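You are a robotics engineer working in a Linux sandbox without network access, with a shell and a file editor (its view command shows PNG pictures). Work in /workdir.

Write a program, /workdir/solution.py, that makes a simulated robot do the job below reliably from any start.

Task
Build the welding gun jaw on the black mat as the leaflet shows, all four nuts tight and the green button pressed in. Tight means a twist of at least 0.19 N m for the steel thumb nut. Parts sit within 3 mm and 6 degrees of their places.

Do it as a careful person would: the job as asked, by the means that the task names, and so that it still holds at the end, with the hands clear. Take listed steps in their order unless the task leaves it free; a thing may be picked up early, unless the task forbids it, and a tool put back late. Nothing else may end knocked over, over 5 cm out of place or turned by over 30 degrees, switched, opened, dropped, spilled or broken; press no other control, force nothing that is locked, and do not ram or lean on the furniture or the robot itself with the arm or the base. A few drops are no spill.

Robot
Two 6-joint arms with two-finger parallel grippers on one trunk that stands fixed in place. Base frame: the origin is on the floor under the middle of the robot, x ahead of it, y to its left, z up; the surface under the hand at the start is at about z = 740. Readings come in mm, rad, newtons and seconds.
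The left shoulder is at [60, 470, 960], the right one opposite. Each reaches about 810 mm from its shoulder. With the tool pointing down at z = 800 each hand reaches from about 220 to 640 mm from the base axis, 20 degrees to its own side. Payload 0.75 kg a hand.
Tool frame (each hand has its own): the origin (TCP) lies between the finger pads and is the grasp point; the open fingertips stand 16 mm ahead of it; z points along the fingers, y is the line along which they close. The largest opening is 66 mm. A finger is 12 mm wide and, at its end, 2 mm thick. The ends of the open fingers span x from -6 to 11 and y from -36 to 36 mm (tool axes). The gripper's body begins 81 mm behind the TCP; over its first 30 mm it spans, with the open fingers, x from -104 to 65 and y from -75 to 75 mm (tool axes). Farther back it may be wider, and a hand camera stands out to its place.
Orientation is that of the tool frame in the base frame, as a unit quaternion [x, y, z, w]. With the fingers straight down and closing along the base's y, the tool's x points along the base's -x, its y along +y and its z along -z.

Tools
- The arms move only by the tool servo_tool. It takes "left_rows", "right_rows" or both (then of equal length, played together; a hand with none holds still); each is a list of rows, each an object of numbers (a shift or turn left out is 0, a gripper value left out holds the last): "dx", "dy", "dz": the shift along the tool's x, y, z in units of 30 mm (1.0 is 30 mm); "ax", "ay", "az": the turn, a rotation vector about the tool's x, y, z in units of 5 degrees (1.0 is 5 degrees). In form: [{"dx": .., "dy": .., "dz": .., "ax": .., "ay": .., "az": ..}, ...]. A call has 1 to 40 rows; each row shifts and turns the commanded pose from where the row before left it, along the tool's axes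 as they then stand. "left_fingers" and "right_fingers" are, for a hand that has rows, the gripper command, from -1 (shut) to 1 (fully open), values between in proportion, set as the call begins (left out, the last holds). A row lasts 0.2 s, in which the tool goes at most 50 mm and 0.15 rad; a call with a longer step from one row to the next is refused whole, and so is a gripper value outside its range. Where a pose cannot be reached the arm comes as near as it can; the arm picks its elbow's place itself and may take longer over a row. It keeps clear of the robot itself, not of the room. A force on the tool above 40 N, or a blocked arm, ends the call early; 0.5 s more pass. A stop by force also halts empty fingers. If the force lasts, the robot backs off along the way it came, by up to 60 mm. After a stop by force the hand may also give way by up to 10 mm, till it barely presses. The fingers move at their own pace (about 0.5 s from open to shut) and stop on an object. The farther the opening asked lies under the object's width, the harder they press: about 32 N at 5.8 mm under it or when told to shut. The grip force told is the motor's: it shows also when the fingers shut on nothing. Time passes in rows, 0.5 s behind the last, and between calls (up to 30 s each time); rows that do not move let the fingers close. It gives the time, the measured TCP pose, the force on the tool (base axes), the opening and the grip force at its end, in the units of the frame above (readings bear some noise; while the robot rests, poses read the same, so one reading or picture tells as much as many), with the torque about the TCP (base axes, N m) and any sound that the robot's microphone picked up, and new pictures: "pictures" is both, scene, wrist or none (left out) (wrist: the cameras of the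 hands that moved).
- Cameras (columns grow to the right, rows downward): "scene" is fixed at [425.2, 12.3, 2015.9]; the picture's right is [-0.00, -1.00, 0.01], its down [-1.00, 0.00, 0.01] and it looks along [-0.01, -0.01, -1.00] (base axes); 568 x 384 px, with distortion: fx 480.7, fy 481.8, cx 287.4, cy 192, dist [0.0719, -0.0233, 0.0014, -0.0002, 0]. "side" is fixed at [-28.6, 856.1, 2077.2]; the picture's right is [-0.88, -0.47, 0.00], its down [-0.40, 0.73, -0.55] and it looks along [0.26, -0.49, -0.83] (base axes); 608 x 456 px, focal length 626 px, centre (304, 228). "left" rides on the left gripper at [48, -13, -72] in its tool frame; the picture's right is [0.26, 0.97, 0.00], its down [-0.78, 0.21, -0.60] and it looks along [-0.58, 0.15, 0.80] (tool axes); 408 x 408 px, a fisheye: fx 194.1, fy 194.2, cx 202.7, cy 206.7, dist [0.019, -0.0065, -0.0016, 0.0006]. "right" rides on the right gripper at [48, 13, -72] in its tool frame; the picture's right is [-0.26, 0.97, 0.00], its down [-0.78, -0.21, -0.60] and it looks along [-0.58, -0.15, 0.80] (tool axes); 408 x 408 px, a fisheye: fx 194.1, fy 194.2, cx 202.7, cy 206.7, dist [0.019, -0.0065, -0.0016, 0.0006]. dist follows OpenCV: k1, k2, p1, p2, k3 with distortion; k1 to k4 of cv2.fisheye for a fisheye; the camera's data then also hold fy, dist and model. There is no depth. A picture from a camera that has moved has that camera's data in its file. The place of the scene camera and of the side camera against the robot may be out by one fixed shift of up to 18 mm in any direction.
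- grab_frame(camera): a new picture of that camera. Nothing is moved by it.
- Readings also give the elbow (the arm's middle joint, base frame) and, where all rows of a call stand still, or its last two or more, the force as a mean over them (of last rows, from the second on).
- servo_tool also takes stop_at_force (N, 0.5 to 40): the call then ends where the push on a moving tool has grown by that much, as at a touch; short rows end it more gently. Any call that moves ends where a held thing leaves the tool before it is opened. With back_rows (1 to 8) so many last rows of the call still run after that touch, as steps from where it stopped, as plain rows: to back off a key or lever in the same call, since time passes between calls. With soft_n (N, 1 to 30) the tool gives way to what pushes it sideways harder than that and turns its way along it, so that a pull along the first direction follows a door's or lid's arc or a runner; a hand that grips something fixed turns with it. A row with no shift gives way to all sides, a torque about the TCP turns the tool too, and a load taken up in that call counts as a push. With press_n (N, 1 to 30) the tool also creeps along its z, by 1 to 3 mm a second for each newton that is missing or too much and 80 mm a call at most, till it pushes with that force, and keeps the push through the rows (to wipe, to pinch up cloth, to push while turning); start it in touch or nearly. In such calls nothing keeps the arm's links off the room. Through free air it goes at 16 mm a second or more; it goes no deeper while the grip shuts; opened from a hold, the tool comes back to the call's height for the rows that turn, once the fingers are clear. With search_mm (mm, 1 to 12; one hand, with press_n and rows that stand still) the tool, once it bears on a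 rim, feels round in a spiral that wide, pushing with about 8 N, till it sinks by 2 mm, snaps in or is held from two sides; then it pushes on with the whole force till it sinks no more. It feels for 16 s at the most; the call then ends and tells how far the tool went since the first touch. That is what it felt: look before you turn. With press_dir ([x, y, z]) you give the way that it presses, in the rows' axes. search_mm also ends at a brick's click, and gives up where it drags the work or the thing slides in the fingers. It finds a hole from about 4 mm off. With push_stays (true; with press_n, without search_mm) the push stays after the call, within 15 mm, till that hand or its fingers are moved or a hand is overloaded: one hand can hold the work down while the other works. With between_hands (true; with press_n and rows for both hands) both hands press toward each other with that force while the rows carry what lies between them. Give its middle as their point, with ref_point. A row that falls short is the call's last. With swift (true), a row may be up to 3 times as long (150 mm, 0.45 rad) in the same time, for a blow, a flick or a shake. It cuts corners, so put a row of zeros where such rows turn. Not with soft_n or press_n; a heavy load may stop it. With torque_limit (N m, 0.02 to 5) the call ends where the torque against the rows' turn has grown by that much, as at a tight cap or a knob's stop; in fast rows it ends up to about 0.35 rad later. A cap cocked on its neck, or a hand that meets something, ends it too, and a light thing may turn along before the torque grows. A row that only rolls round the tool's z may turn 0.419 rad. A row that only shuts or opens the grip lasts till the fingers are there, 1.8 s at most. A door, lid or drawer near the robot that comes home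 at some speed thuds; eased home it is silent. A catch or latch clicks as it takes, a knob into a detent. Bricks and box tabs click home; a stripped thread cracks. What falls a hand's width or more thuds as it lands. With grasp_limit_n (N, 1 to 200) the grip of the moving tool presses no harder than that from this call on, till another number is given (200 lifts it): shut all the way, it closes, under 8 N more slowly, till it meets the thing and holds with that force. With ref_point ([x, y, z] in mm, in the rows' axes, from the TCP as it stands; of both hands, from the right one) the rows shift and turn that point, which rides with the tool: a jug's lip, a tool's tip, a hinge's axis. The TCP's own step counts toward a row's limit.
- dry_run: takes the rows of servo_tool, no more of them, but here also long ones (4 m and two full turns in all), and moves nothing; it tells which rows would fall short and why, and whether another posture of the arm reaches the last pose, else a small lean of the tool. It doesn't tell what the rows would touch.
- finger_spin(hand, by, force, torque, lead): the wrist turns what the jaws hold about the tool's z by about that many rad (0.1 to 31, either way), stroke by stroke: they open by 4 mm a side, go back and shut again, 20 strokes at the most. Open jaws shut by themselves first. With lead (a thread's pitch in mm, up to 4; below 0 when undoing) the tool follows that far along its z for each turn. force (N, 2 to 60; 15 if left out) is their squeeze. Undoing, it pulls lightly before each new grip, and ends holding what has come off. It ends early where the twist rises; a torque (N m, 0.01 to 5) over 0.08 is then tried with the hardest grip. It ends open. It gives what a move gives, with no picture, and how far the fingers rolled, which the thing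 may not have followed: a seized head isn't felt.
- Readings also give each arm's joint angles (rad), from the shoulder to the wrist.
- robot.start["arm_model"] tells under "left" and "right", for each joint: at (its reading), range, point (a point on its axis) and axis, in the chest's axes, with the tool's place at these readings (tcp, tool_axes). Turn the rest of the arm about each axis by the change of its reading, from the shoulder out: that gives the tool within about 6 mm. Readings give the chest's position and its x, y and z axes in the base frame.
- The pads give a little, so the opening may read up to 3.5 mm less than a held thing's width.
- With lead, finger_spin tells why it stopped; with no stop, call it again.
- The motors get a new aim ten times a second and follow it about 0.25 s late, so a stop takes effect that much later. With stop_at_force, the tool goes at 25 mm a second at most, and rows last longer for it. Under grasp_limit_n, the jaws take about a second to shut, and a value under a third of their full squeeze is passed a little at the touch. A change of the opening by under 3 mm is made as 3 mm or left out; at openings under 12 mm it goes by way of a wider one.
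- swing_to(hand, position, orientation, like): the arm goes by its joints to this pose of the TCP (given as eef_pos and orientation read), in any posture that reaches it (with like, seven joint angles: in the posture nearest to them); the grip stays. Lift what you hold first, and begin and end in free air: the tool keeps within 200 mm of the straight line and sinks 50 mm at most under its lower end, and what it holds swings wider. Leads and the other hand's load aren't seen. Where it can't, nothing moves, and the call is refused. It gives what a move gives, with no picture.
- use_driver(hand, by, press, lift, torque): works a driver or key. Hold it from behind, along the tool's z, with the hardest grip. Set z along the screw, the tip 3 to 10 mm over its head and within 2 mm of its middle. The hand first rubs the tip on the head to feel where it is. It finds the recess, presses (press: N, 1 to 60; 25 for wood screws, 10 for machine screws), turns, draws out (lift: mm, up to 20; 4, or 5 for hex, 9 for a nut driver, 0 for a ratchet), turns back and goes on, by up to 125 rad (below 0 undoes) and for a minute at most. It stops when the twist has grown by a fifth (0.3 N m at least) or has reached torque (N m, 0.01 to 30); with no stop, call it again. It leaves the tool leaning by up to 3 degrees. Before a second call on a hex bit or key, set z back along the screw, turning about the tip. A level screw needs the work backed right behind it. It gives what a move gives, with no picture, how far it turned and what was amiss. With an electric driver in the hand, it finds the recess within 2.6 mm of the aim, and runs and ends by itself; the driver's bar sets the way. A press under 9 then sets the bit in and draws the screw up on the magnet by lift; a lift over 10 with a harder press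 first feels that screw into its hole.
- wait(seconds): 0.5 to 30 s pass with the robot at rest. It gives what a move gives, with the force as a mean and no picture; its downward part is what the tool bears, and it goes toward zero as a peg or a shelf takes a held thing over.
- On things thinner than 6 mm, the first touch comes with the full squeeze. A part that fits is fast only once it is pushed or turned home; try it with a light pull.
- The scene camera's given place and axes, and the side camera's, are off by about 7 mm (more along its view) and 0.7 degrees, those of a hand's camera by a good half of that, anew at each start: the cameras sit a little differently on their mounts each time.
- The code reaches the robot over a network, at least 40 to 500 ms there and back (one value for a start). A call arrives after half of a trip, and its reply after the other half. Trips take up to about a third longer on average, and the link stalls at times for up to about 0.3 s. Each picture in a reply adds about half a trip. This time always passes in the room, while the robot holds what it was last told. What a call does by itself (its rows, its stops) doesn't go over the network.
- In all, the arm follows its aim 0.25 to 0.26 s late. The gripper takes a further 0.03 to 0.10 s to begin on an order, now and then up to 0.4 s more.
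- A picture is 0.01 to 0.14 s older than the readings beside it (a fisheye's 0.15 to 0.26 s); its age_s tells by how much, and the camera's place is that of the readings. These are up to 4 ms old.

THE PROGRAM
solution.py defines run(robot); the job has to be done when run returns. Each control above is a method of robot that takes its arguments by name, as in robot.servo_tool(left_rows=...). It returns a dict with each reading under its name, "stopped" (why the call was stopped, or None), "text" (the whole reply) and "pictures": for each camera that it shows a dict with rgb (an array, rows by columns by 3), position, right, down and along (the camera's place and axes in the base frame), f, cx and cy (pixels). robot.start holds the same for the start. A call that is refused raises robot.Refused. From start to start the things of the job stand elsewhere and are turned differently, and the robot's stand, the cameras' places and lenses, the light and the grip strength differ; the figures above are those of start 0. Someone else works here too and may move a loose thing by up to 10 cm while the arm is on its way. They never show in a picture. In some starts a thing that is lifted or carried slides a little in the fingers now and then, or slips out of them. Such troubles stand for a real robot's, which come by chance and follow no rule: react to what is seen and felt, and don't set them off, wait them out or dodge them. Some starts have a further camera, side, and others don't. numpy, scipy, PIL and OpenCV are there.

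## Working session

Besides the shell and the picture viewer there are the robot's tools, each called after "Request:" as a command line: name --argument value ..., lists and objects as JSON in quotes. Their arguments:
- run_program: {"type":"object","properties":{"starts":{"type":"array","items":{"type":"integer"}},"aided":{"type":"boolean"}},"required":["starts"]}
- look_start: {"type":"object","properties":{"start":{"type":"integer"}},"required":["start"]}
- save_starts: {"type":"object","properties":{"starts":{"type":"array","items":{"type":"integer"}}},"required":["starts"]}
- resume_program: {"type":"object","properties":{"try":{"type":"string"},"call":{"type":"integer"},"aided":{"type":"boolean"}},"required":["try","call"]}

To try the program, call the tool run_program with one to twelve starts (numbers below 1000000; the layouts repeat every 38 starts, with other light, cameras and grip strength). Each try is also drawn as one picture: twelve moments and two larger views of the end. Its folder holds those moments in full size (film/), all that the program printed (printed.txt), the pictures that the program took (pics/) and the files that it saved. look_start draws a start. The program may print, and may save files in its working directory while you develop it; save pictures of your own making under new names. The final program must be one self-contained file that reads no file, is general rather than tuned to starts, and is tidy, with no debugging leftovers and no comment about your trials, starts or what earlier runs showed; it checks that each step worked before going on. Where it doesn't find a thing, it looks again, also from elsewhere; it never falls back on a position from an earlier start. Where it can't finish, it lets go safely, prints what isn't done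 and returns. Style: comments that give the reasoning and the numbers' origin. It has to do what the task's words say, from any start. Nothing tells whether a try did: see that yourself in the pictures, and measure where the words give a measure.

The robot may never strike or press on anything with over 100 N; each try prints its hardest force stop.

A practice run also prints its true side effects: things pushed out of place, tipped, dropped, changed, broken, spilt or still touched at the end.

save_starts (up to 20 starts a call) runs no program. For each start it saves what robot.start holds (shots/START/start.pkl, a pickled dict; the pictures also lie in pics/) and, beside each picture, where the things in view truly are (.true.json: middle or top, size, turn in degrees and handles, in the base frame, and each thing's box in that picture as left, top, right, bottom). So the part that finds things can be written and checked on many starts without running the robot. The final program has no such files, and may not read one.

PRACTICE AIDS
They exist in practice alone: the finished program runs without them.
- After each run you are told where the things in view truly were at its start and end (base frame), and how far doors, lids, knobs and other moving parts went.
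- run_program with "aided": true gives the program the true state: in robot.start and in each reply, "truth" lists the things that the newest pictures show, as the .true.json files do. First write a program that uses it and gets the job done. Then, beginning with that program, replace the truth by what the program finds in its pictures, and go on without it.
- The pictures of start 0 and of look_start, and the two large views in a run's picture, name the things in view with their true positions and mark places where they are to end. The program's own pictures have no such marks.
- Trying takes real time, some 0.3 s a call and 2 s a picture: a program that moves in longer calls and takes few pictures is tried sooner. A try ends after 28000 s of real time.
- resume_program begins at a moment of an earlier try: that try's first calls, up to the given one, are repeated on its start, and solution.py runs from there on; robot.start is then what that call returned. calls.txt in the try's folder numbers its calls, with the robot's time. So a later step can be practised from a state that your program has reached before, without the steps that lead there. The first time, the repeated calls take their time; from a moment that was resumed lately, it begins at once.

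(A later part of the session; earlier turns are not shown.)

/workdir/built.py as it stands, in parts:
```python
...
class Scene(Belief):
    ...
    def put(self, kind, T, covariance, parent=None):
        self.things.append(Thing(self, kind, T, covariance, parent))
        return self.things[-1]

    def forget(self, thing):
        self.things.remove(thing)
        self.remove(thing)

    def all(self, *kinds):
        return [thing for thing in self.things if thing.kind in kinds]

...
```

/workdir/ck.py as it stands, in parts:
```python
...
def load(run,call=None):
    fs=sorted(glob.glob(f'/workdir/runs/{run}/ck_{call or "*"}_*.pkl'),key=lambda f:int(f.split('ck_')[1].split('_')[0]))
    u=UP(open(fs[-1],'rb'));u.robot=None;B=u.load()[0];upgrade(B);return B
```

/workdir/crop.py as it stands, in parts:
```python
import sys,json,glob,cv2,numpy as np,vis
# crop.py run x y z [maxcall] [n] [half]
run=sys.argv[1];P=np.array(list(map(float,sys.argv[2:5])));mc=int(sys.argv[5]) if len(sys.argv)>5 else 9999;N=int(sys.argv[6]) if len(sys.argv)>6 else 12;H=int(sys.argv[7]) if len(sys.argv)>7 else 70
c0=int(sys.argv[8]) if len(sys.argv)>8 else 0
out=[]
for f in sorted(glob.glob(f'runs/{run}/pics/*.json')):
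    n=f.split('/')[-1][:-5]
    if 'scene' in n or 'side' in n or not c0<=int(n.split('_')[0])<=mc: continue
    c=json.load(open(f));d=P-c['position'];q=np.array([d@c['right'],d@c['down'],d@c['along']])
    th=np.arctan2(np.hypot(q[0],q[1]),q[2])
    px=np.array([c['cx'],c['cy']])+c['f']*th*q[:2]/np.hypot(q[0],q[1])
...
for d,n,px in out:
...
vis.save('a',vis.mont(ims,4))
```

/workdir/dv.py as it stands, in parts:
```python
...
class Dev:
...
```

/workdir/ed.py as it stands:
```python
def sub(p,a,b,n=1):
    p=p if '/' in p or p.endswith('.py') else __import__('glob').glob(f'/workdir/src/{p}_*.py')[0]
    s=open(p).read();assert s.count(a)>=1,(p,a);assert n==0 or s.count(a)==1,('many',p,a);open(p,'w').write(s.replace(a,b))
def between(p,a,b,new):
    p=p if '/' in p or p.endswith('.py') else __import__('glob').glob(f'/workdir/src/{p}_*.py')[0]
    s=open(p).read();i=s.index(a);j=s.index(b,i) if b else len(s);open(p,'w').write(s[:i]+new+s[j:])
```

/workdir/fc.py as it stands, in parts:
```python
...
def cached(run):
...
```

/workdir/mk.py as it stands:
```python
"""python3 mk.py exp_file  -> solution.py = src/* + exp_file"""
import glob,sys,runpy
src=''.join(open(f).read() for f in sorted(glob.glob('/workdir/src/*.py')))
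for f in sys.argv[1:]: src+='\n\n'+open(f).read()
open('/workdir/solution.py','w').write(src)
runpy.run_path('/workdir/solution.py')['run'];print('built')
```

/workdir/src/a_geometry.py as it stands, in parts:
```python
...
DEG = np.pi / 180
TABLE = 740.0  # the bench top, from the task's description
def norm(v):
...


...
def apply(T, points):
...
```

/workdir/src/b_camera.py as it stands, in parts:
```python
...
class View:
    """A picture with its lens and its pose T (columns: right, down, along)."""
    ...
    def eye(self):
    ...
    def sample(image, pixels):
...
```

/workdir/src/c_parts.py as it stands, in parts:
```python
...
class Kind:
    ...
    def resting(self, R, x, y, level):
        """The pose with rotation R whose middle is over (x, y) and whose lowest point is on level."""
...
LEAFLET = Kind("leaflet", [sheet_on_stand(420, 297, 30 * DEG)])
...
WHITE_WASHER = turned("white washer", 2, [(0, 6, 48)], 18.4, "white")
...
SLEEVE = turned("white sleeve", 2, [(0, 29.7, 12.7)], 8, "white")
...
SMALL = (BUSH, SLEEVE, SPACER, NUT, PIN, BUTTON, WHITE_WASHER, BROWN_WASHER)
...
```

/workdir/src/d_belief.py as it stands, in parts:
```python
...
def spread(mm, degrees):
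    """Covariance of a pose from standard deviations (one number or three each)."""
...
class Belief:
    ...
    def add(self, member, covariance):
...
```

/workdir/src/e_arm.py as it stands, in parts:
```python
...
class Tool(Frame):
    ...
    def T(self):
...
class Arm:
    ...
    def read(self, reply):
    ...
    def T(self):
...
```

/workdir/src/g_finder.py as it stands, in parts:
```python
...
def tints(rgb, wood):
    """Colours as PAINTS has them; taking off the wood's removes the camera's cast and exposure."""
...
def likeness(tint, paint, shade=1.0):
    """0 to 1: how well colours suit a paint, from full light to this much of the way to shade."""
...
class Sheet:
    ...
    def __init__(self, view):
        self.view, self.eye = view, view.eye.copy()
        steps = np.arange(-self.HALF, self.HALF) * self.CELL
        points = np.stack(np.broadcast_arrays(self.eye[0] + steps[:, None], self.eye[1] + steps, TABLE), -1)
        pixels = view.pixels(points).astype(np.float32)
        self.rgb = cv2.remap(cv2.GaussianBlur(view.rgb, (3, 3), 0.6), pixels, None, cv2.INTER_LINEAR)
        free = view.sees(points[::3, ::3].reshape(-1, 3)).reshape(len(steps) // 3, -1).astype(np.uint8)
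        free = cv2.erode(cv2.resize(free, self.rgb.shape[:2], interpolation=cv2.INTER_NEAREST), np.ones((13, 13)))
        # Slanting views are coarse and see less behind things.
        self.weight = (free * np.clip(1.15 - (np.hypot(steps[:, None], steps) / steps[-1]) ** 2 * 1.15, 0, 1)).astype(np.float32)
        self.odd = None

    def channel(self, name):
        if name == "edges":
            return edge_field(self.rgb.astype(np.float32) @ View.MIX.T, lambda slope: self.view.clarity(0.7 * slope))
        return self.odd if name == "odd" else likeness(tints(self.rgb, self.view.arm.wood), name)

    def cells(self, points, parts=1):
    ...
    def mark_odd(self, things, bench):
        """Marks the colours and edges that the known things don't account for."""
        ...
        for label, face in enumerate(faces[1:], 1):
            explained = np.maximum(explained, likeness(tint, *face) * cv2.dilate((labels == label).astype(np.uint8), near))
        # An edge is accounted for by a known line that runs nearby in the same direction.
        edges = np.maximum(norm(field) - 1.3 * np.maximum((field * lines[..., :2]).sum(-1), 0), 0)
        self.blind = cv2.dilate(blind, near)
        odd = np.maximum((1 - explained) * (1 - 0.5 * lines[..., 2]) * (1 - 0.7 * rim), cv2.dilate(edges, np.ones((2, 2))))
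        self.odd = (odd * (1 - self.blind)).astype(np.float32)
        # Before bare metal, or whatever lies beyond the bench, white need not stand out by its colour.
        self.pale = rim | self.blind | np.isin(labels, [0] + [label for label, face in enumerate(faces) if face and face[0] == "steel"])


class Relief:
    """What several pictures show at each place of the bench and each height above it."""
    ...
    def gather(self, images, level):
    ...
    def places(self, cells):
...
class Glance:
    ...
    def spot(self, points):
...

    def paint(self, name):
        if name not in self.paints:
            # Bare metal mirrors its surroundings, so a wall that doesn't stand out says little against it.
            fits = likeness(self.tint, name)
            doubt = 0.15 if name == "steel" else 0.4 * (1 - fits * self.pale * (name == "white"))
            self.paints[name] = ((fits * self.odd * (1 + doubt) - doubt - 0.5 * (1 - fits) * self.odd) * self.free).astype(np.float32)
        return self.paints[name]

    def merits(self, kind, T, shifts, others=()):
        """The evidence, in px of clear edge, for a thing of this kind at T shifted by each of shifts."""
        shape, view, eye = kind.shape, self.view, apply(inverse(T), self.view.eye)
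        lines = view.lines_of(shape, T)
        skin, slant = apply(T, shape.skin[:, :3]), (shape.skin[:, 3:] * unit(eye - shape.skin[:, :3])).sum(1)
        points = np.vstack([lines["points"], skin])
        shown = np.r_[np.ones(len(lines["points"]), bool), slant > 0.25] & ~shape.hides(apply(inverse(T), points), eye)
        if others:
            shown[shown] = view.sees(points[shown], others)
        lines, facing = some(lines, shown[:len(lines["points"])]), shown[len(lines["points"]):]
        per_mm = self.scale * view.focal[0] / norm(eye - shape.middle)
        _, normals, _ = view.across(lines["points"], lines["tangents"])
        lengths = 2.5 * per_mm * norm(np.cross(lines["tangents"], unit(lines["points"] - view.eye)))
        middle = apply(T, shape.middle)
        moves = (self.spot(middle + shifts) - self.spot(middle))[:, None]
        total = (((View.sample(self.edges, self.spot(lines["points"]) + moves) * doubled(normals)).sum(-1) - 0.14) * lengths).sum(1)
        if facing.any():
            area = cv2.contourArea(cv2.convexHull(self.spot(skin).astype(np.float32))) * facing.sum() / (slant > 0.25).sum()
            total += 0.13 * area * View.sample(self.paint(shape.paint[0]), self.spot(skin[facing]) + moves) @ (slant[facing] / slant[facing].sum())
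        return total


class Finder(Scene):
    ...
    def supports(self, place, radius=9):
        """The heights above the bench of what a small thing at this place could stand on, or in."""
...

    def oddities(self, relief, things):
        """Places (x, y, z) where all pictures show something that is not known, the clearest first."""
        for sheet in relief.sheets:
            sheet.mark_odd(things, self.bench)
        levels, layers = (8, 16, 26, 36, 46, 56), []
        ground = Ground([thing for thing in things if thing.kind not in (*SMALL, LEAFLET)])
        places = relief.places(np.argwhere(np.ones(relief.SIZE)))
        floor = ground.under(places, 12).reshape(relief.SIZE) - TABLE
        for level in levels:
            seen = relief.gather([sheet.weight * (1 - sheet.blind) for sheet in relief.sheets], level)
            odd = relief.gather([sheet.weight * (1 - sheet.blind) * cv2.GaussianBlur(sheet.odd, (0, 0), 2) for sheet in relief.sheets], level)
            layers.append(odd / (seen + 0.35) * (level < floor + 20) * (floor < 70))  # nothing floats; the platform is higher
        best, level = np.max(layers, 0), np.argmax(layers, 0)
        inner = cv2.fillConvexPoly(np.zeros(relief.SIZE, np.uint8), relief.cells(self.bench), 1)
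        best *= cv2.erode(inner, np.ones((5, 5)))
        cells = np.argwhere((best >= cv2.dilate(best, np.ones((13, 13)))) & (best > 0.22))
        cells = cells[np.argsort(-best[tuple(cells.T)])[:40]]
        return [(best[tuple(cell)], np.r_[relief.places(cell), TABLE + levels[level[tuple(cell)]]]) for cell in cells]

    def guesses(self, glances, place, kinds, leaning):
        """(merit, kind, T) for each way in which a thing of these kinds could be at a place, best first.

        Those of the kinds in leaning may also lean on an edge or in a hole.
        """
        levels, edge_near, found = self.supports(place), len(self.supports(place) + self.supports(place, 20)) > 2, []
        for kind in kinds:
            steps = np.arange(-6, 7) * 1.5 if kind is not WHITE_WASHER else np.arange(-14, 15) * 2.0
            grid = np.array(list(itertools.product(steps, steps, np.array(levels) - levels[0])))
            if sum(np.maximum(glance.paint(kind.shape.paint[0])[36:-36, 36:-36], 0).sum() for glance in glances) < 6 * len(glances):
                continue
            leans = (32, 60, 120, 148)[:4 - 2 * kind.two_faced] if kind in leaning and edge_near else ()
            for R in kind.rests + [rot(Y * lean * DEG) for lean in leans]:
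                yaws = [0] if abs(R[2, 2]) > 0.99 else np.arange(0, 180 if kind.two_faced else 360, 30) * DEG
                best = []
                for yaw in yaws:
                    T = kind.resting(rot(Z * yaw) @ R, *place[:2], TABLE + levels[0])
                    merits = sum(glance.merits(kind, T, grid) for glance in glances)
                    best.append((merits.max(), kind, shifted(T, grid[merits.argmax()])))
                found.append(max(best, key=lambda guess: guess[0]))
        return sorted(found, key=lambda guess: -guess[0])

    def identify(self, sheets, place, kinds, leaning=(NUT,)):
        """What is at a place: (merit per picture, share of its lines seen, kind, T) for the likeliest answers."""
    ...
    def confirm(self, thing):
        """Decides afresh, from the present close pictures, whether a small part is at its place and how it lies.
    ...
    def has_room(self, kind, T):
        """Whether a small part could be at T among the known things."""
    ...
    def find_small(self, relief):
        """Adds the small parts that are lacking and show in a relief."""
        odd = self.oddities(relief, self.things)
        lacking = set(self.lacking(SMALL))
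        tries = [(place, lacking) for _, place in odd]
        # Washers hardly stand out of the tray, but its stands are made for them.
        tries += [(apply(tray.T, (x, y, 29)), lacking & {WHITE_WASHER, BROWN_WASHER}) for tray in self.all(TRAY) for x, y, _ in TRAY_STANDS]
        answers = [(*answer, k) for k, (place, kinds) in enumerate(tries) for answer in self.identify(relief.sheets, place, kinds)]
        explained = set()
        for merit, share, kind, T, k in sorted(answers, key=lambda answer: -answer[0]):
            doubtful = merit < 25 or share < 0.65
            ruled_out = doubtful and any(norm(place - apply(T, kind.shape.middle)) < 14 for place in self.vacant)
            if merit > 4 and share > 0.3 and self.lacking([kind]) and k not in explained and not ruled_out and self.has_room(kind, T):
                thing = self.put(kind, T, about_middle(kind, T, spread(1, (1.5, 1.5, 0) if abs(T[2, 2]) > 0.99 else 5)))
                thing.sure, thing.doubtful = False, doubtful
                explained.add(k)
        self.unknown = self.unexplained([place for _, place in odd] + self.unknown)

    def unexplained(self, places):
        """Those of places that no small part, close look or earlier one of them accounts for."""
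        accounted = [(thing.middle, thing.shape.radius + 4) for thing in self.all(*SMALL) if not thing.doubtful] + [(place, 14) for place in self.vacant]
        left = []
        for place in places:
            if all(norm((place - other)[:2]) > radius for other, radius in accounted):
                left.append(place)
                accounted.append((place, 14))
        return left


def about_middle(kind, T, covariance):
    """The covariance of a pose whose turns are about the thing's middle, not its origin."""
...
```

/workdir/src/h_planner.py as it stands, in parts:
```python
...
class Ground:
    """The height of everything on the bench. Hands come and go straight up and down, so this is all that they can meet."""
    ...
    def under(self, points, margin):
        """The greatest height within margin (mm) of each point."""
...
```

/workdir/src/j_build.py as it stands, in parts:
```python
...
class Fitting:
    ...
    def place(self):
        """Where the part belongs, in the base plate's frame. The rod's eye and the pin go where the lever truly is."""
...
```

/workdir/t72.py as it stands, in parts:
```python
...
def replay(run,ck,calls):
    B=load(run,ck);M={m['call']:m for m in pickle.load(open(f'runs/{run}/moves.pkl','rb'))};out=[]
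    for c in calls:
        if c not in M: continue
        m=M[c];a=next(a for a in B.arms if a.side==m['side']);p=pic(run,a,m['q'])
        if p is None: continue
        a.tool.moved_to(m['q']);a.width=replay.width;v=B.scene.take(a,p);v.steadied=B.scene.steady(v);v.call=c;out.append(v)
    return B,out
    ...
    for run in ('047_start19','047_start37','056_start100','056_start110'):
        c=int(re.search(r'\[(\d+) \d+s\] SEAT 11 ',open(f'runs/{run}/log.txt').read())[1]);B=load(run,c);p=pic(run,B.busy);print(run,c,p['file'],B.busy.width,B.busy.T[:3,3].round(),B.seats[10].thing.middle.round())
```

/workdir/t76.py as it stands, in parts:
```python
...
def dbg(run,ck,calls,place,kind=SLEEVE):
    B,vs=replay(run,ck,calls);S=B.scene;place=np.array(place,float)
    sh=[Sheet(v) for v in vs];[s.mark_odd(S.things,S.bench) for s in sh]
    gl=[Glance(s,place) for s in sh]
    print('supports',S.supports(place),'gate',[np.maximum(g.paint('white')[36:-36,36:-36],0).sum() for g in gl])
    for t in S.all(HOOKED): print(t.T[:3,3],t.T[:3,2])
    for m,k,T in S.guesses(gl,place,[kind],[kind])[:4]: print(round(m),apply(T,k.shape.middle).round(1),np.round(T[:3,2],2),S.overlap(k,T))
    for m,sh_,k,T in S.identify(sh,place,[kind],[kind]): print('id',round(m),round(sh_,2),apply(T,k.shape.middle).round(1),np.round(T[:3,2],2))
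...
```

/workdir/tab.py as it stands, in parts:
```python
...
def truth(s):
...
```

```bash
cd /workdir; cat > p8.py <<'E'
from ed import *
sub('g','''        return self.odd if name == "odd" else likeness(tints(self.rgb, self.view.arm.wood), name)
''','''        tint = tints(self.rgb, self.view.arm.wood)
        if name == "bores":  # dark spots up to about 12 mm wide, with something bright on both sides in every direction
            bars = np.ones((1, 9)), np.ones((9, 1)), np.eye(7), np.eye(7)[::-1]
            rim = np.min([cv2.morphologyEx(tint[..., 2], cv2.MORPH_CLOSE, bar.astype(np.uint8)) for bar in bars], 0)
            return cv2.GaussianBlur(np.clip(np.minimum(rim - tint[..., 2] - 0.1, rim + 0.25) / 0.4, 0, 1), (0, 0), 1.3)
        return likeness(tint, name)
''')
between('g','    def oddities(self','    def guesses(self','''    def peaks(self, relief, images, levels, tallest, least):
        """The places (x, y, z) over the bench at which images, one for each sheet, agree best; the clearest first."""
        ground = Ground([thing for thing in self.things if thing.kind not in (*SMALL, LEAFLET)])
        floor = ground.under(relief.places(np.argwhere(np.ones(relief.SIZE))), 12).reshape(relief.SIZE) - TABLE
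        weights = [sheet.weight * (1 - sheet.blind) for sheet in relief.sheets]
        images = [image * weight for image, weight in zip(images, weights)]
        # Nothing floats, and what is higher than 70 mm is the robot's platform.
        layers = [relief.gather(images, level) / (relief.gather(weights, level) + 0.35) * (level < floor + tallest) * (floor < 70) for level in levels]
        best, level = np.max(layers, 0), np.argmax(layers, 0)
        best *= cv2.erode(cv2.fillConvexPoly(np.zeros(relief.SIZE, np.uint8), relief.cells(self.bench), 1), np.ones((3, 3)))
        cells = np.argwhere((best >= cv2.dilate(best, np.ones((13, 13)))) & (best > least))
        return [np.r_[relief.places(cell), TABLE + levels[level[tuple(cell)]]] for cell in cells[np.argsort(-best[tuple(cells.T)])]]

''')
sub('g','''        odd = self.oddities(relief, self.things)
        lacking = set(self.lacking(SMALL))
        tries = [(place, lacking) for _, place in odd]
''','''        for sheet in relief.sheets:
            sheet.mark_odd(self.things, self.bench)
        odd = self.peaks(relief, [cv2.GaussianBlur(sheet.odd, (0, 0), 2) for sheet in relief.sheets], (8, 16, 26, 36, 46, 56), 20, 0.22)[:40]
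        # A white sleeve hardly shows before the tray or bare metal, but if it stands, the dark bore in its top does.
        bores = self.peaks(relief, [sheet.channel("bores") for sheet in relief.sheets], (30, 36, 42, 48, 56), 36, 0.2)
        bores = [place - 20 * Z for place in bores[:12]]
        lacking = set(self.lacking(SMALL))
        tries = [(place, lacking) for place in odd] + [(place, lacking & {SLEEVE}) for place in bores]
''')
sub('g','''        self.unknown = self.unexplained([place for _, place in odd] + self.unknown)
''','''        if sum(not sleeve.doubtful for sleeve in self.all(SLEEVE)) < SLEEVE.count:
            odd[2:2] = self.unexplained(bores)[:5]
        self.unknown = self.unexplained(odd + self.unknown)
''')
sub('g','''            steps = np.arange(-6, 7) * 1.5 if kind is not WHITE_WASHER else np.arange(-14, 15) * 2.0
''','''            steps = np.arange(-14, 15) * 2.0 if kind is WHITE_WASHER else np.arange(-12, 13, 1.5) if kind is SLEEVE else np.arange(-9, 10, 1.5)
''')
sub('g','''        self.odd = None

''','''        self.odd = self.blind = self.pale = None  # see mark_odd

''')
E
python3 p8.py; grep -n "oddities\|\"odd\"" src/* dv.py x4.py; python3 mk.py dv.py x4.py && (python3 fe.py 0/2 > fe0.log 2>&1 & python3 fe.py 1/2 > fe1.log 2>&1; wait; sort fe0.log fe1.log)
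```

```text
built
039_start24 lack [] missed [('sleeve', [484, 271, 773], 4)] wrong ['sleeve[306.  40. 758.]'] doubt ['button'] unk 21 23s
040_start8 lack [] missed [('sleeve', [225, 384, 773], 1)] wrong ['sleeve?[274. 388. 752.]'] doubt ['nut', 'pin', 'sleeve'] unk 24 25s
042_start0 lack [] missed [('sleeve', [719, 367, 755], 7)] wrong ['sleeve[412.  90. 758.]'] doubt ['button', 'nut', 'pin'] unk 25 25s
042_start16 lack [] missed [] wrong [] doubt ['pin', 'nut'] unk 24 22s
042_start20 lack [] missed [] wrong [] doubt ['pin'] unk 23 25s
042_start30 lack [] missed [] wrong [] doubt ['nut'] unk 24 21s
042_start31 lack [] missed [] wrong [] doubt ['nut', 'sleeve', 'nut'] unk 28 20s
042_start7 lack [] missed [('pin', [489, 229, 747], 5)] wrong ['pin?[419. 369. 745.]'] doubt ['button', 'sleeve', 'pin'] unk 26 22s
043_start33 lack [] missed [('pin', [625, 72, 751], 6)] wrong ['pin?[305. 285. 749.]'] doubt ['nut', 'sleeve', 'pin'] unk 28 22s
047_start1 lack [] missed [] wrong [] doubt ['spacer'] unk 21 22s
047_start10 lack [] missed [] wrong [] doubt [] unk 22 24s
056_start100 lack [] missed [('sleeve', [484, 271, 773], 24)] wrong ['sleeve?[313. 263. 763.]'] doubt ['sleeve', 'washer', 'nut', 'button'] unk 27 22s
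056_start102 lack [] missed [] wrong [] doubt ['pin', 'washer', 'sleeve'] unk 26 26s
056_start103 lack [] missed [] wrong [] doubt ['sleeve'] unk 25 24s
056_start110 lack [] missed [('sleeve', [718, 320, 755], 15)] wrong ['sleeve?[388. 300. 744.]'] doubt ['sleeve', 'button'] unk 27 22s
056_start111 lack [] missed [('washer', [475, 287, 768], 4)] wrong [] doubt [] unk 21 24s
056_start84 lack [] missed [('sleeve', [225, 384, 773], 2)] wrong ['sleeve?[543. 189. 762.]'] doubt ['pin', 'sleeve'] unk 26 26s
056_start87 lack [] missed [('sleeve', [719, 424, 755], 6)] wrong ['sleeve?[351. 362. 760.]'] doubt ['sleeve'] unk 27 24s
056_start91 lack [] missed [] wrong [] doubt ['pin', 'sleeve', 'nut', 'bush'] unk 29 28s
056_start93 lack [] missed [] wrong [] doubt ['nut'] unk 20 26s
056_start94 lack [] missed [] wrong [] doubt [] unk 23 25s
056_start98 lack [] missed [('sleeve', [578, 417, 755], 5)] wrong ['sleeve?[280. 406. 746.]'] doubt ['sleeve', 'washer'] unk 27 27s
```

```bash
cd /workdir; cat > p9.py <<'E'
from ed import *
between('g','    def paint(self, name)','    def merits(self','''    def paint(self, name, standing=True):
        """How much each pixel's colour speaks for a thing of this paint."""
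        if (name, standing) not in self.paints:
            fits = likeness(self.tint, name)
            # Bare metal mirrors its surroundings, so a wall that doesn't stand out says little against it. A white part
            # that stands is told by its top; one that lies would be mistaken for any bright edge, were its colour waived.
            doubt = 0.15 if name == "steel" else 0.4 * (1 - fits * self.pale * (name == "white" and standing))
            self.paints[name, standing] = ((fits * self.odd * (1 + doubt) - doubt - 0.5 * (1 - fits) * self.odd) * self.free).astype(np.float32)
        return self.paints[name, standing]

''')
sub('g','''            total += 0.13 * area * View.sample(self.paint(shape.paint[0]), self.spot(skin[facing]) + moves)''','''            paint = self.paint(shape.paint[0], kind is SLEEVE and abs(T[2, 2]) > 0.98)
            total += 0.13 * area * View.sample(paint, self.spot(skin[facing]) + moves)''')
sub('g','rim | self.blind | np.isin','rim | np.isin')
sub('g','''glance.paint(kind.shape.paint[0])[36''','''glance.paint(kind.shape.paint[0], kind is SLEEVE)[36''')
sub('g','def paint(self, name, standing=True)','def paint(self, name, standing)')
sub('g','''(name == "white" and standing))''','''standing)''')
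sub('g','''A white part
            # that stands''','''A sleeve
            # that stands''')
E
python3 p9.py; sed -i "s/g.paint('white')/g.paint('white',True)/" t75.py t76.py
cat > t78.py <<'E'
from fc import *
import tab
def dbg(run,place=None):
    S=cached(run);T=tab.truth(int(run.split('start')[1])%38);R=Relief(S.views)
    for sh in R.sheets: sh.mark_odd(S.things,S.bench)
    bores=S.peaks(R,[s.channel('bores') for s in R.sheets],(30,36,42,48,56),36,0.2)
    for x in T:
        if x['name']=='white insulating sleeve':
            c=np.array(x['centre']);k=int(np.argmin([norm((b-c)[:2]) for b in bores]))
            print(run,c.round(),k,bores[k],[(round(float(m)),round(float(s),2),apply(U,kk.shape.middle).round().tolist(),round(float(U[2,2]),2),bool(S.has_room(kk,U))) for m,s,kk,U in S.identify(R.sheets,bores[k]-20*Z if norm((bores[k]-c)[:2])<18 else c,{SLEEVE})],np.round(S.supports(c)))
for run in sys.argv[1:]: dbg(run)
E
python3 t78.py 039_start24 040_start8 056_start84 056_start100 056_start102 056_start87 056_start98 042_start0 056_start110
```

```text
039_start24 [301. 266. 773.] 3 [308. 264. 788.] [(57, 0.94, [307.0, 265.0, 773.0], 1.0, True)] [-0. 17.]
039_start24 [484. 271. 773.] 5 [494. 266. 782.] [] [ 0.  5. 18.]
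040_start8 [345. 139. 755.] 5 [342. 138. 770.] [(59, 0.95, [341.0, 139.0, 755.0], 1.0, True)] [-0.]
040_start8 [225. 384. 773.] 2 [210. 388. 776.] [(5, 0.55, [207.0, 390.0, 753.0], 1.0, True)] [-0. 17.]
056_start84 [345. 139. 755.] 3 [342. 138. 770.] [(56, 0.96, [342.0, 138.0, 754.0], 1.0, True)] [-0.]
056_start84 [225. 384. 773.] 5 [216. 386. 782.] [(7, 0.88, [219.0, 384.0, 772.0], 1.0, True)] [-0.  5. 17.]
056_start100 [301. 266. 773.] 2 [310. 266. 788.] [(57, 0.84, [309.0, 265.0, 773.0], 1.0, True)] [-0. 17.]
056_start100 [484. 271. 773.] 1 [450. 242. 776.] [] [ 0.  5. 18.]
056_start102 [329. 349. 755.] 1 [326. 346. 770.] [(40, 0.92, [327.0, 346.0, 755.0], 1.0, True)] [-0.]
056_start102 [206. 314. 755.] 4 [204. 310. 770.] [(12, 0.94, [203.0, 311.0, 755.0], 1.0, True)] [-0.]
056_start87 [719. 424. 755.] 14 [556. 444. 770.] [(18, 0.94, [715.0, 417.0, 755.0], 1.0, True)] [-0.]
056_start87 [578. 493. 755.] 14 [556. 444. 770.] [(34, 0.91, [574.0, 488.0, 754.0], 1.0, True)] [-0.]
056_start98 [551. 487. 755.] 5 [544. 494. 770.] [(37, 0.88, [545.0, 495.0, 754.0], 1.0, True)] [-0. 18.]
056_start98 [578. 417. 755.] 5 [544. 494. 770.] [(13, 0.88, [573.0, 425.0, 753.0], 1.0, True)] [-0.]
042_start0 [719. 367. 755.] 3 [624. 432. 770.] [(22, 0.92, [723.0, 365.0, 754.0], 1.0, True)] [-0.]
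042_start0 [351. 378. 773.] 2 [354. 378. 788.] [(46, 0.89, [353.0, 378.0, 773.0], 1.0, True)] [17.]
056_start110 [718. 320. 755.] 5 [614. 402. 770.] [(2, 0.88, [716.0, 319.0, 754.0], 1.0, True)] [-0.]
056_start110 [432. 262. 755.] 2 [430. 260. 770.] [(40, 0.82, [430.0, 261.0, 755.0], 1.0, True)] [-0. 18.]
```

```bash
cd /workdir; grep -n "sleeve" runs/056_start100/log.txt | cut -c1-220 | head -12; python3 crop.py 056_start100 484 271 780 40 8 50; python3 mk.py dv.py x4.py && (python3 fe.py 0/2 > fe0.log 2>&1 & python3 fe.py 1/2 > fe1.log 2>&1; wait; sort fe0.log fe1.log)
```

```text
1:[28 99s] [('plate', [512, 4, 774]), ('mat', [510, -59, 741]), ('tray', [517, 248, 753]), ('arm', [327, -97, 749]), ('arm', [335, 254, 748]), ('plate', [638, -398, 759]), ('strip', [371, -372, 755]), ('strip', [313, -37
10:[34 162s]   confirm white sleeve False [363. 298. 744.] [('pin', 22, 0.52, 65), ('pin', 21, 0.43, 133), ('pin', 21, 0.51, 94), ('nut', 19, 0.4, 69), ('pin', 18, 0.47, 70), ('nut', 9, 0.35, 111)] cpu1.2
28:[48 218s]   SEARCH white sleeve None
31:[50 226s]   confirm white sleeve False [620. 346. 755.] [] cpu0.6
34:[54 241s]   confirm white sleeve False [ 566. -362.  755.] [] cpu0.8
37:[56 251s]   confirm white sleeve False [324. -68. 763.] [('pin', 9, 0.33, 179), ('nut', 6, 0.26, 95), ('pin', 5, 0.3, 143), ('nut', 5, 0.21, 106), ('pin', 1, 0.22, 64), ('washer', 0, 0.24, 37)] cpu1.2
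40:[60 270s]   confirm white sleeve False [314. 148. 755.] [('pin', 9, 0.58, 147)] cpu0.6
43:[64 288s]   confirm white sleeve False [ 624. -356.  755.] [] cpu0.8
46:[66 296s]   confirm white sleeve False [ 588. -458.  755.] [] cpu0.2
49:[68 304s]   confirm white sleeve False [ 682. -442.  755.] [] cpu0.2
52:[70 315s]   confirm white sleeve False [ 356. -340.  763.] [('nut', 9, 0.45, 55), ('nut', 4, 0.44, 58), ('spacer', -2, 0.56, 66), ('nut', -3, 0.37, 112)] cpu1.3
115:[125 527s] SEAT 1 white sleeve wall 821 cpu 81
built
039_start24 lack [] missed [('sleeve', [484, 271, 773], 4)] wrong ['sleeve[306.  40. 758.]'] doubt ['button'] unk 21 23s
040_start8 lack [] missed [('sleeve', [225, 384, 773], 1)] wrong ['sleeve?[544. 190. 763.]'] doubt ['nut', 'pin', 'sleeve'] unk 24 25s
042_start0 lack [] missed [('sleeve', [719, 367, 755], 7), ('pin', [660, 388, 751], 2)] wrong ['sleeve[412.  90. 758.]', 'pin?[384. -12. 747.]'] doubt ['button', 'pin', 'nut'] unk 25 24s
042_start16 lack [] missed [] wrong [] doubt ['pin', 'nut'] unk 24 21s
042_start20 lack [] missed [] wrong [] doubt ['pin'] unk 23 24s
042_start30 lack [] missed [] wrong [] doubt ['nut'] unk 24 21s
042_start31 lack [] missed [] wrong [] doubt ['nut', 'sleeve', 'nut'] unk 28 21s
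042_start7 lack [] missed [('pin', [489, 229, 747], 5)] wrong ['pin?[419. 369. 745.]'] doubt ['button', 'sleeve', 'pin'] unk 26 23s
043_start33 lack [] missed [('pin', [625, 72, 751], 6)] wrong ['pin?[305. 285. 749.]'] doubt ['nut', 'sleeve', 'pin'] unk 28 23s
047_start1 lack [] missed [] wrong [] doubt ['spacer'] unk 21 22s
047_start10 lack [] missed [] wrong [] doubt [] unk 22 25s
056_start100 lack [] missed [('sleeve', [484, 271, 773], 24)] wrong ['sleeve?[362. 299. 744.]'] doubt ['washer', 'nut', 'button', 'sleeve'] unk 27 23s
056_start102 lack [] missed [] wrong [] doubt ['pin', 'washer', 'sleeve'] unk 26 27s
056_start103 lack [] missed [] wrong [] doubt ['sleeve'] unk 25 24s
056_start110 lack [] missed [('sleeve', [718, 320, 755], 15)] wrong ['sleeve?[388. 300. 744.]'] doubt ['sleeve', 'button'] unk 27 23s
056_start111 lack [] missed [('washer', [475, 287, 768], 4)] wrong [] doubt [] unk 21 25s
056_start84 lack [] missed [('sleeve', [225, 384, 773], 2)] wrong ['sleeve?[543. 189. 762.]'] doubt ['pin', 'sleeve'] unk 26 25s
056_start87 lack [] missed [] wrong [] doubt ['sleeve'] unk 27 23s
056_start91 lack [] missed [] wrong [] doubt ['pin', 'sleeve', 'nut', 'bush'] unk 29 25s
056_start93 lack [] missed [] wrong [] doubt ['nut'] unk 20 24s
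056_start94 lack [] missed [] wrong [] doubt [] unk 23 23s
056_start98 lack [] missed [] wrong [] doubt ['sleeve', 'washer'] unk 27 25s
```

View /workdir/v/a.png

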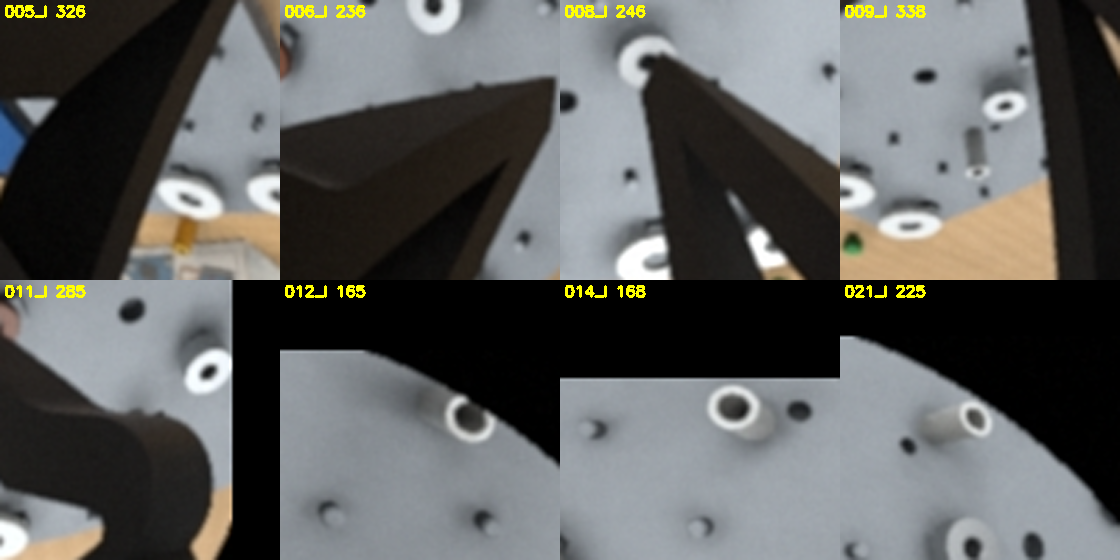

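```bash
cd /workdir; cat > p10.py <<'E'
from ed import *
between('g','        explained = set()','    def unexplained','''        explained, spare = set(), []
        for merit, share, kind, T, k in sorted(answers, key=lambda answer: -answer[0]):
            middle = apply(T, kind.shape.middle)
            doubtful = merit < 25 or share < 0.65 or kind is SLEEVE and len(self.supports(middle)) > 1  # a bright arm's hole looks alike
            if share < 0.3 or k in explained or doubtful and any(norm(place - middle) < 14 for place in self.vacant) or not self.has_room(kind, T):
                continue
            if merit > 4 and self.lacking([kind]):
                thing = self.put(kind, T, about_middle(kind, T, spread(1, (1.5, 1.5, 0) if abs(T[2, 2]) > 0.99 else 5)))
                thing.sure, thing.doubtful = False, doubtful
                explained.add(k)
            elif merit > 0 and share > 0.8:  # worth a close look, should one of the others prove false
                spare.append(middle)
        if sum(not sleeve.doubtful for sleeve in self.all(SLEEVE)) < SLEEVE.count:
            odd[2:2] = self.unexplained(bores)[:5]
        self.unknown = self.unexplained(self.unexplained(spare)[:4] + odd + self.unknown)

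''')
E
python3 p10.py; python3 mk.py dv.py x4.py && (python3 fe.py 0/2 > fe0.log 2>&1 & python3 fe.py 1/2 > fe1.log 2>&1; wait; sort fe0.log fe1.log)
```

```text
built
039_start24 lack [] missed [('sleeve', [484, 271, 773], 3)] wrong ['sleeve?[306.  40. 758.]'] doubt ['sleeve', 'button'] unk 24 23s
040_start8 lack [] missed [('sleeve', [225, 384, 773], 1)] wrong ['sleeve?[544. 190. 763.]'] doubt ['nut', 'pin', 'sleeve'] unk 24 25s
042_start0 lack [] missed [('sleeve', [719, 367, 755], 0), ('pin', [660, 388, 751], 1)] wrong ['sleeve?[412.  90. 758.]', 'pin?[384. -12. 747.]'] doubt ['sleeve', 'sleeve', 'button', 'pin', 'nut'] unk 28 26s
042_start16 lack [] missed [] wrong [] doubt ['pin', 'nut'] unk 24 23s
042_start20 lack [] missed [] wrong [] doubt ['pin'] unk 23 27s
042_start30 lack [] missed [] wrong [] doubt ['nut'] unk 24 22s
042_start31 lack [] missed [] wrong [] doubt ['nut', 'sleeve', 'nut'] unk 28 24s
042_start7 lack [] missed [('pin', [489, 229, 747], 5)] wrong ['pin?[419. 369. 745.]'] doubt ['button', 'sleeve', 'pin'] unk 26 26s
043_start33 lack [] missed [('pin', [625, 72, 751], 0)] wrong ['pin?[305. 285. 749.]'] doubt ['nut', 'sleeve', 'pin'] unk 28 28s
047_start1 lack [] missed [] wrong [] doubt ['spacer'] unk 21 27s
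047_start10 lack [] missed [] wrong [] doubt ['sleeve'] unk 25 29s
056_start100 lack [] missed [('sleeve', [484, 271, 773], 24)] wrong ['sleeve?[362. 299. 744.]'] doubt ['washer', 'nut', 'button', 'sleeve'] unk 27 27s
056_start102 lack [] missed [] wrong [] doubt ['pin', 'washer', 'sleeve'] unk 26 29s
056_start103 lack [] missed [] wrong [] doubt ['sleeve'] unk 25 27s
056_start110 lack [] missed [('sleeve', [718, 320, 755], 0)] wrong ['sleeve?[388. 300. 744.]'] doubt ['sleeve', 'button'] unk 27 25s
056_start111 lack [] missed [('washer', [475, 287, 768], 0)] wrong [] doubt [] unk 21 26s
056_start84 lack [] missed [('sleeve', [225, 384, 773], 0)] wrong ['sleeve?[543. 189. 762.]'] doubt ['pin', 'sleeve'] unk 27 28s
056_start87 lack [] missed [] wrong [] doubt ['sleeve'] unk 27 26s
056_start91 lack [] missed [] wrong [] doubt ['sleeve', 'pin', 'sleeve', 'nut', 'bush'] unk 30 26s
056_start93 lack [] missed [] wrong [] doubt ['nut'] unk 20 25s
056_start94 lack [] missed [] wrong [] doubt ['sleeve'] unk 25 24s
056_start98 lack [] missed [] wrong [] doubt ['sleeve', 'washer'] unk 27 26s
```

```bash
cd /workdir; cat > t79.py <<'E'
from t75 import *
run=sys.argv[1];ck=int(sys.argv[2]);L=open(f'runs/{run}/log.txt').read()
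M=sorted(m['call'] for m in pickle.load(open(f'runs/{run}/moves.pkl','rb')))
for m in list(re.finditer(r'\[(\d+) \d+s\]   confirm white sleeve (\w+) \[([^\]]*)\]',L))[:int(sys.argv[3])]:
    c=int(m[1]);place=np.array(list(map(float,m[3].split())))
    B,vs=replay(run,ck,[x for x in M if c-3<=x<=c]);S=B.scene
    if len(vs)<2: continue
    S.views=vs[-2:]
    for t in S.all(SLEEVE): S.forget(t)
    t=S.put(SLEEVE,SLEEVE.resting(np.eye(3),*place[:2],place[2]-15),S.LOOSE);t.doubtful=True
    Dev.log=open('/dev/null','w');r=S.confirm(t)
    print(c,m[2],place,'->',r,[(k.name.split()[1],round(float(m)),round(float(sh),2),round(np.arccos(T[2,2])/DEG),apply(T,k.shape.middle).round().tolist()) for m,sh,k,T in S.answers if k is SLEEVE or m>25][:2],flush=True)
E
ls runs/056_start102/ck_* | head -3; (python3 t79.py 056_start84 203 40 > a.log 2>&1 & python3 t79.py 056_start102 $(ls runs/056_start102/ck_* | sed 's/.*ck_//;s/_.*//' | sort -n | head -1) 40 > b.log 2>&1; wait; cat a.log; echo; cat b.log)
```

```text
runs/056_start102/ck_196_778.0.pkl
runs/056_start102/ck_210_813.9.pkl
runs/056_start102/ck_224_850.5.pkl
32 False [282. 386. 755.] -> False []
36 False [ 500. -316.  755.] -> False []
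40 False [416. 264. 763.] -> False []
44 False [ 550. -314.  755.] -> False []
46 False [ 438. -272.  755.] -> False []
50 False [414. 338. 763.] -> False []
54 False [ 274. -272.  763.] -> False []
56 False [286. 118. 763.] -> False []
95 False [ 492. -328.  773.] -> False []
97 False [ 498. -346.  773.] -> False []
99 False [ 526. -394.  755.] -> False []
101 False [ 280. -212.  755.] -> False []
103 False [ 464. -422.  755.] -> False []
105 False [ 472. -390.  755.] -> False []
107 False [282.  91. 777.] -> False []
109 False [282.  61. 777.] -> False []
111 False [283.  31. 777.] -> False []
113 False [283.   1. 777.] -> False [('sleeve', 9, 0.47, 94, [283.0, -8.0, 761.0])]
118 False [229. 445. 777.] -> False []
121 False [229. 415. 777.] -> False []
124 False [230. 385. 777.] -> True [('sleeve', 49, 0.84, 2, [219.0, 383.0, 773.0])]
126 False [230. 360. 777.] -> True [('sleeve', 22, 0.61, 37, [221.0, 372.0, 773.0])]
130 False [ 538. -264.  755.] -> False []
132 False [ 266. -192.  763.] -> False []
134 False [ 252. -210.  763.] -> False []
136 False [ 304. -224.  755.] -> False []
138 False [ 444. -298.  755.] -> False []
140 False [ 482. -436.  755.] -> False []
175 False [208. 386. 783.] -> True [('sleeve', 49, 0.81, 0, [220.0, 383.0, 773.0])]
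179 False [ 514. -352.  755.] -> False []
181 False [ 296. -272.  755.] -> False []
183 False [ 450. -420.  773.] -> False []
185 False [ 314. -138.  755.] -> False []
187 False [ 322. -202.  763.] -> False []
191 False [408. 394. 773.] -> False []
195 False [ 306. -296.  763.] -> False []
219 True [342. 138. 755.] -> True [('sleeve', 87, 0.98, 1, [342.0, 138.0, 755.0])]
233 False [464. 398. 763.] -> False []
237 False [ 266. -310.  755.] -> False []
241 False [244. 354. 763.] -> False [('sleeve', 8, 0.62, 93, [231.0, 357.0, 757.0])]

36 False [ 446. -310.  755.] -> False []
38 False [ 490. -242.  755.] -> False []
42 False [242. 252. 755.] -> False []
46 False [ 420. -372.  755.] -> False []
48 False [ 442. -366.  755.] -> False []
50 False [ 542. -266.  755.] -> False []
54 False [358. 200. 755.] -> False []
56 False [358. 168. 755.] -> False []
95 False [305. 149. 749.] -> False [('nut', 29, 0.48, 99, [307.0, 151.0, 771.0])]
99 False [ 482. -306.  773.] -> False []
101 False [ 542. -362.  755.] -> False []
105 False [412. 382. 763.] -> False []
109 False [ 254. -228.  763.] -> False []
111 False [300. 114. 763.] -> False []
115 False [326. 146. 777.] -> False [('sleeve', 19, 0.49, 2, [315.0, 156.0, 759.0])]
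117 False [324. 116. 777.] -> False []
119 False [322.  86. 777.] -> False []
121 False [321.  56. 777.] -> False []
123 False [319.  26. 777.] -> False []
125 False [251. 450. 777.] -> False []
127 False [252. 420. 777.] -> False []
129 False [252. 390. 777.] -> False []
131 False [253. 365. 777.] -> False []
133 False [636. 206. 755.] -> False []
135 False [532.  62. 763.] -> False []
137 False [536.  92. 755.] -> False []
139 False [660. 206. 755.] -> False []
141 False [538. 190. 755.] -> False []
170 False [305. 116. 750.] -> False []
172 False [ 260. -288.  763.] -> False [('sleeve', 8, 0.71, 92, [273.0, -291.0, 749.0])]
174 False [ 298. -206.  763.] -> False []
176 False [ 488. -290.  763.] -> False []
180 False [416. 310. 763.] -> False []
182 False [536. 136. 755.] -> False []
186 False [ 234. -212.  763.] -> False []
190 False [360. 438. 763.] -> False []
212 True [323. 344. 754.] -> True [('sleeve', 70, 0.88, 1, [323.0, 344.0, 754.0])]
226 False [462. 342. 763.] -> False []
228 False [272. 354. 773.] -> False []
230 False [360. 384. 763.] -> False []
```

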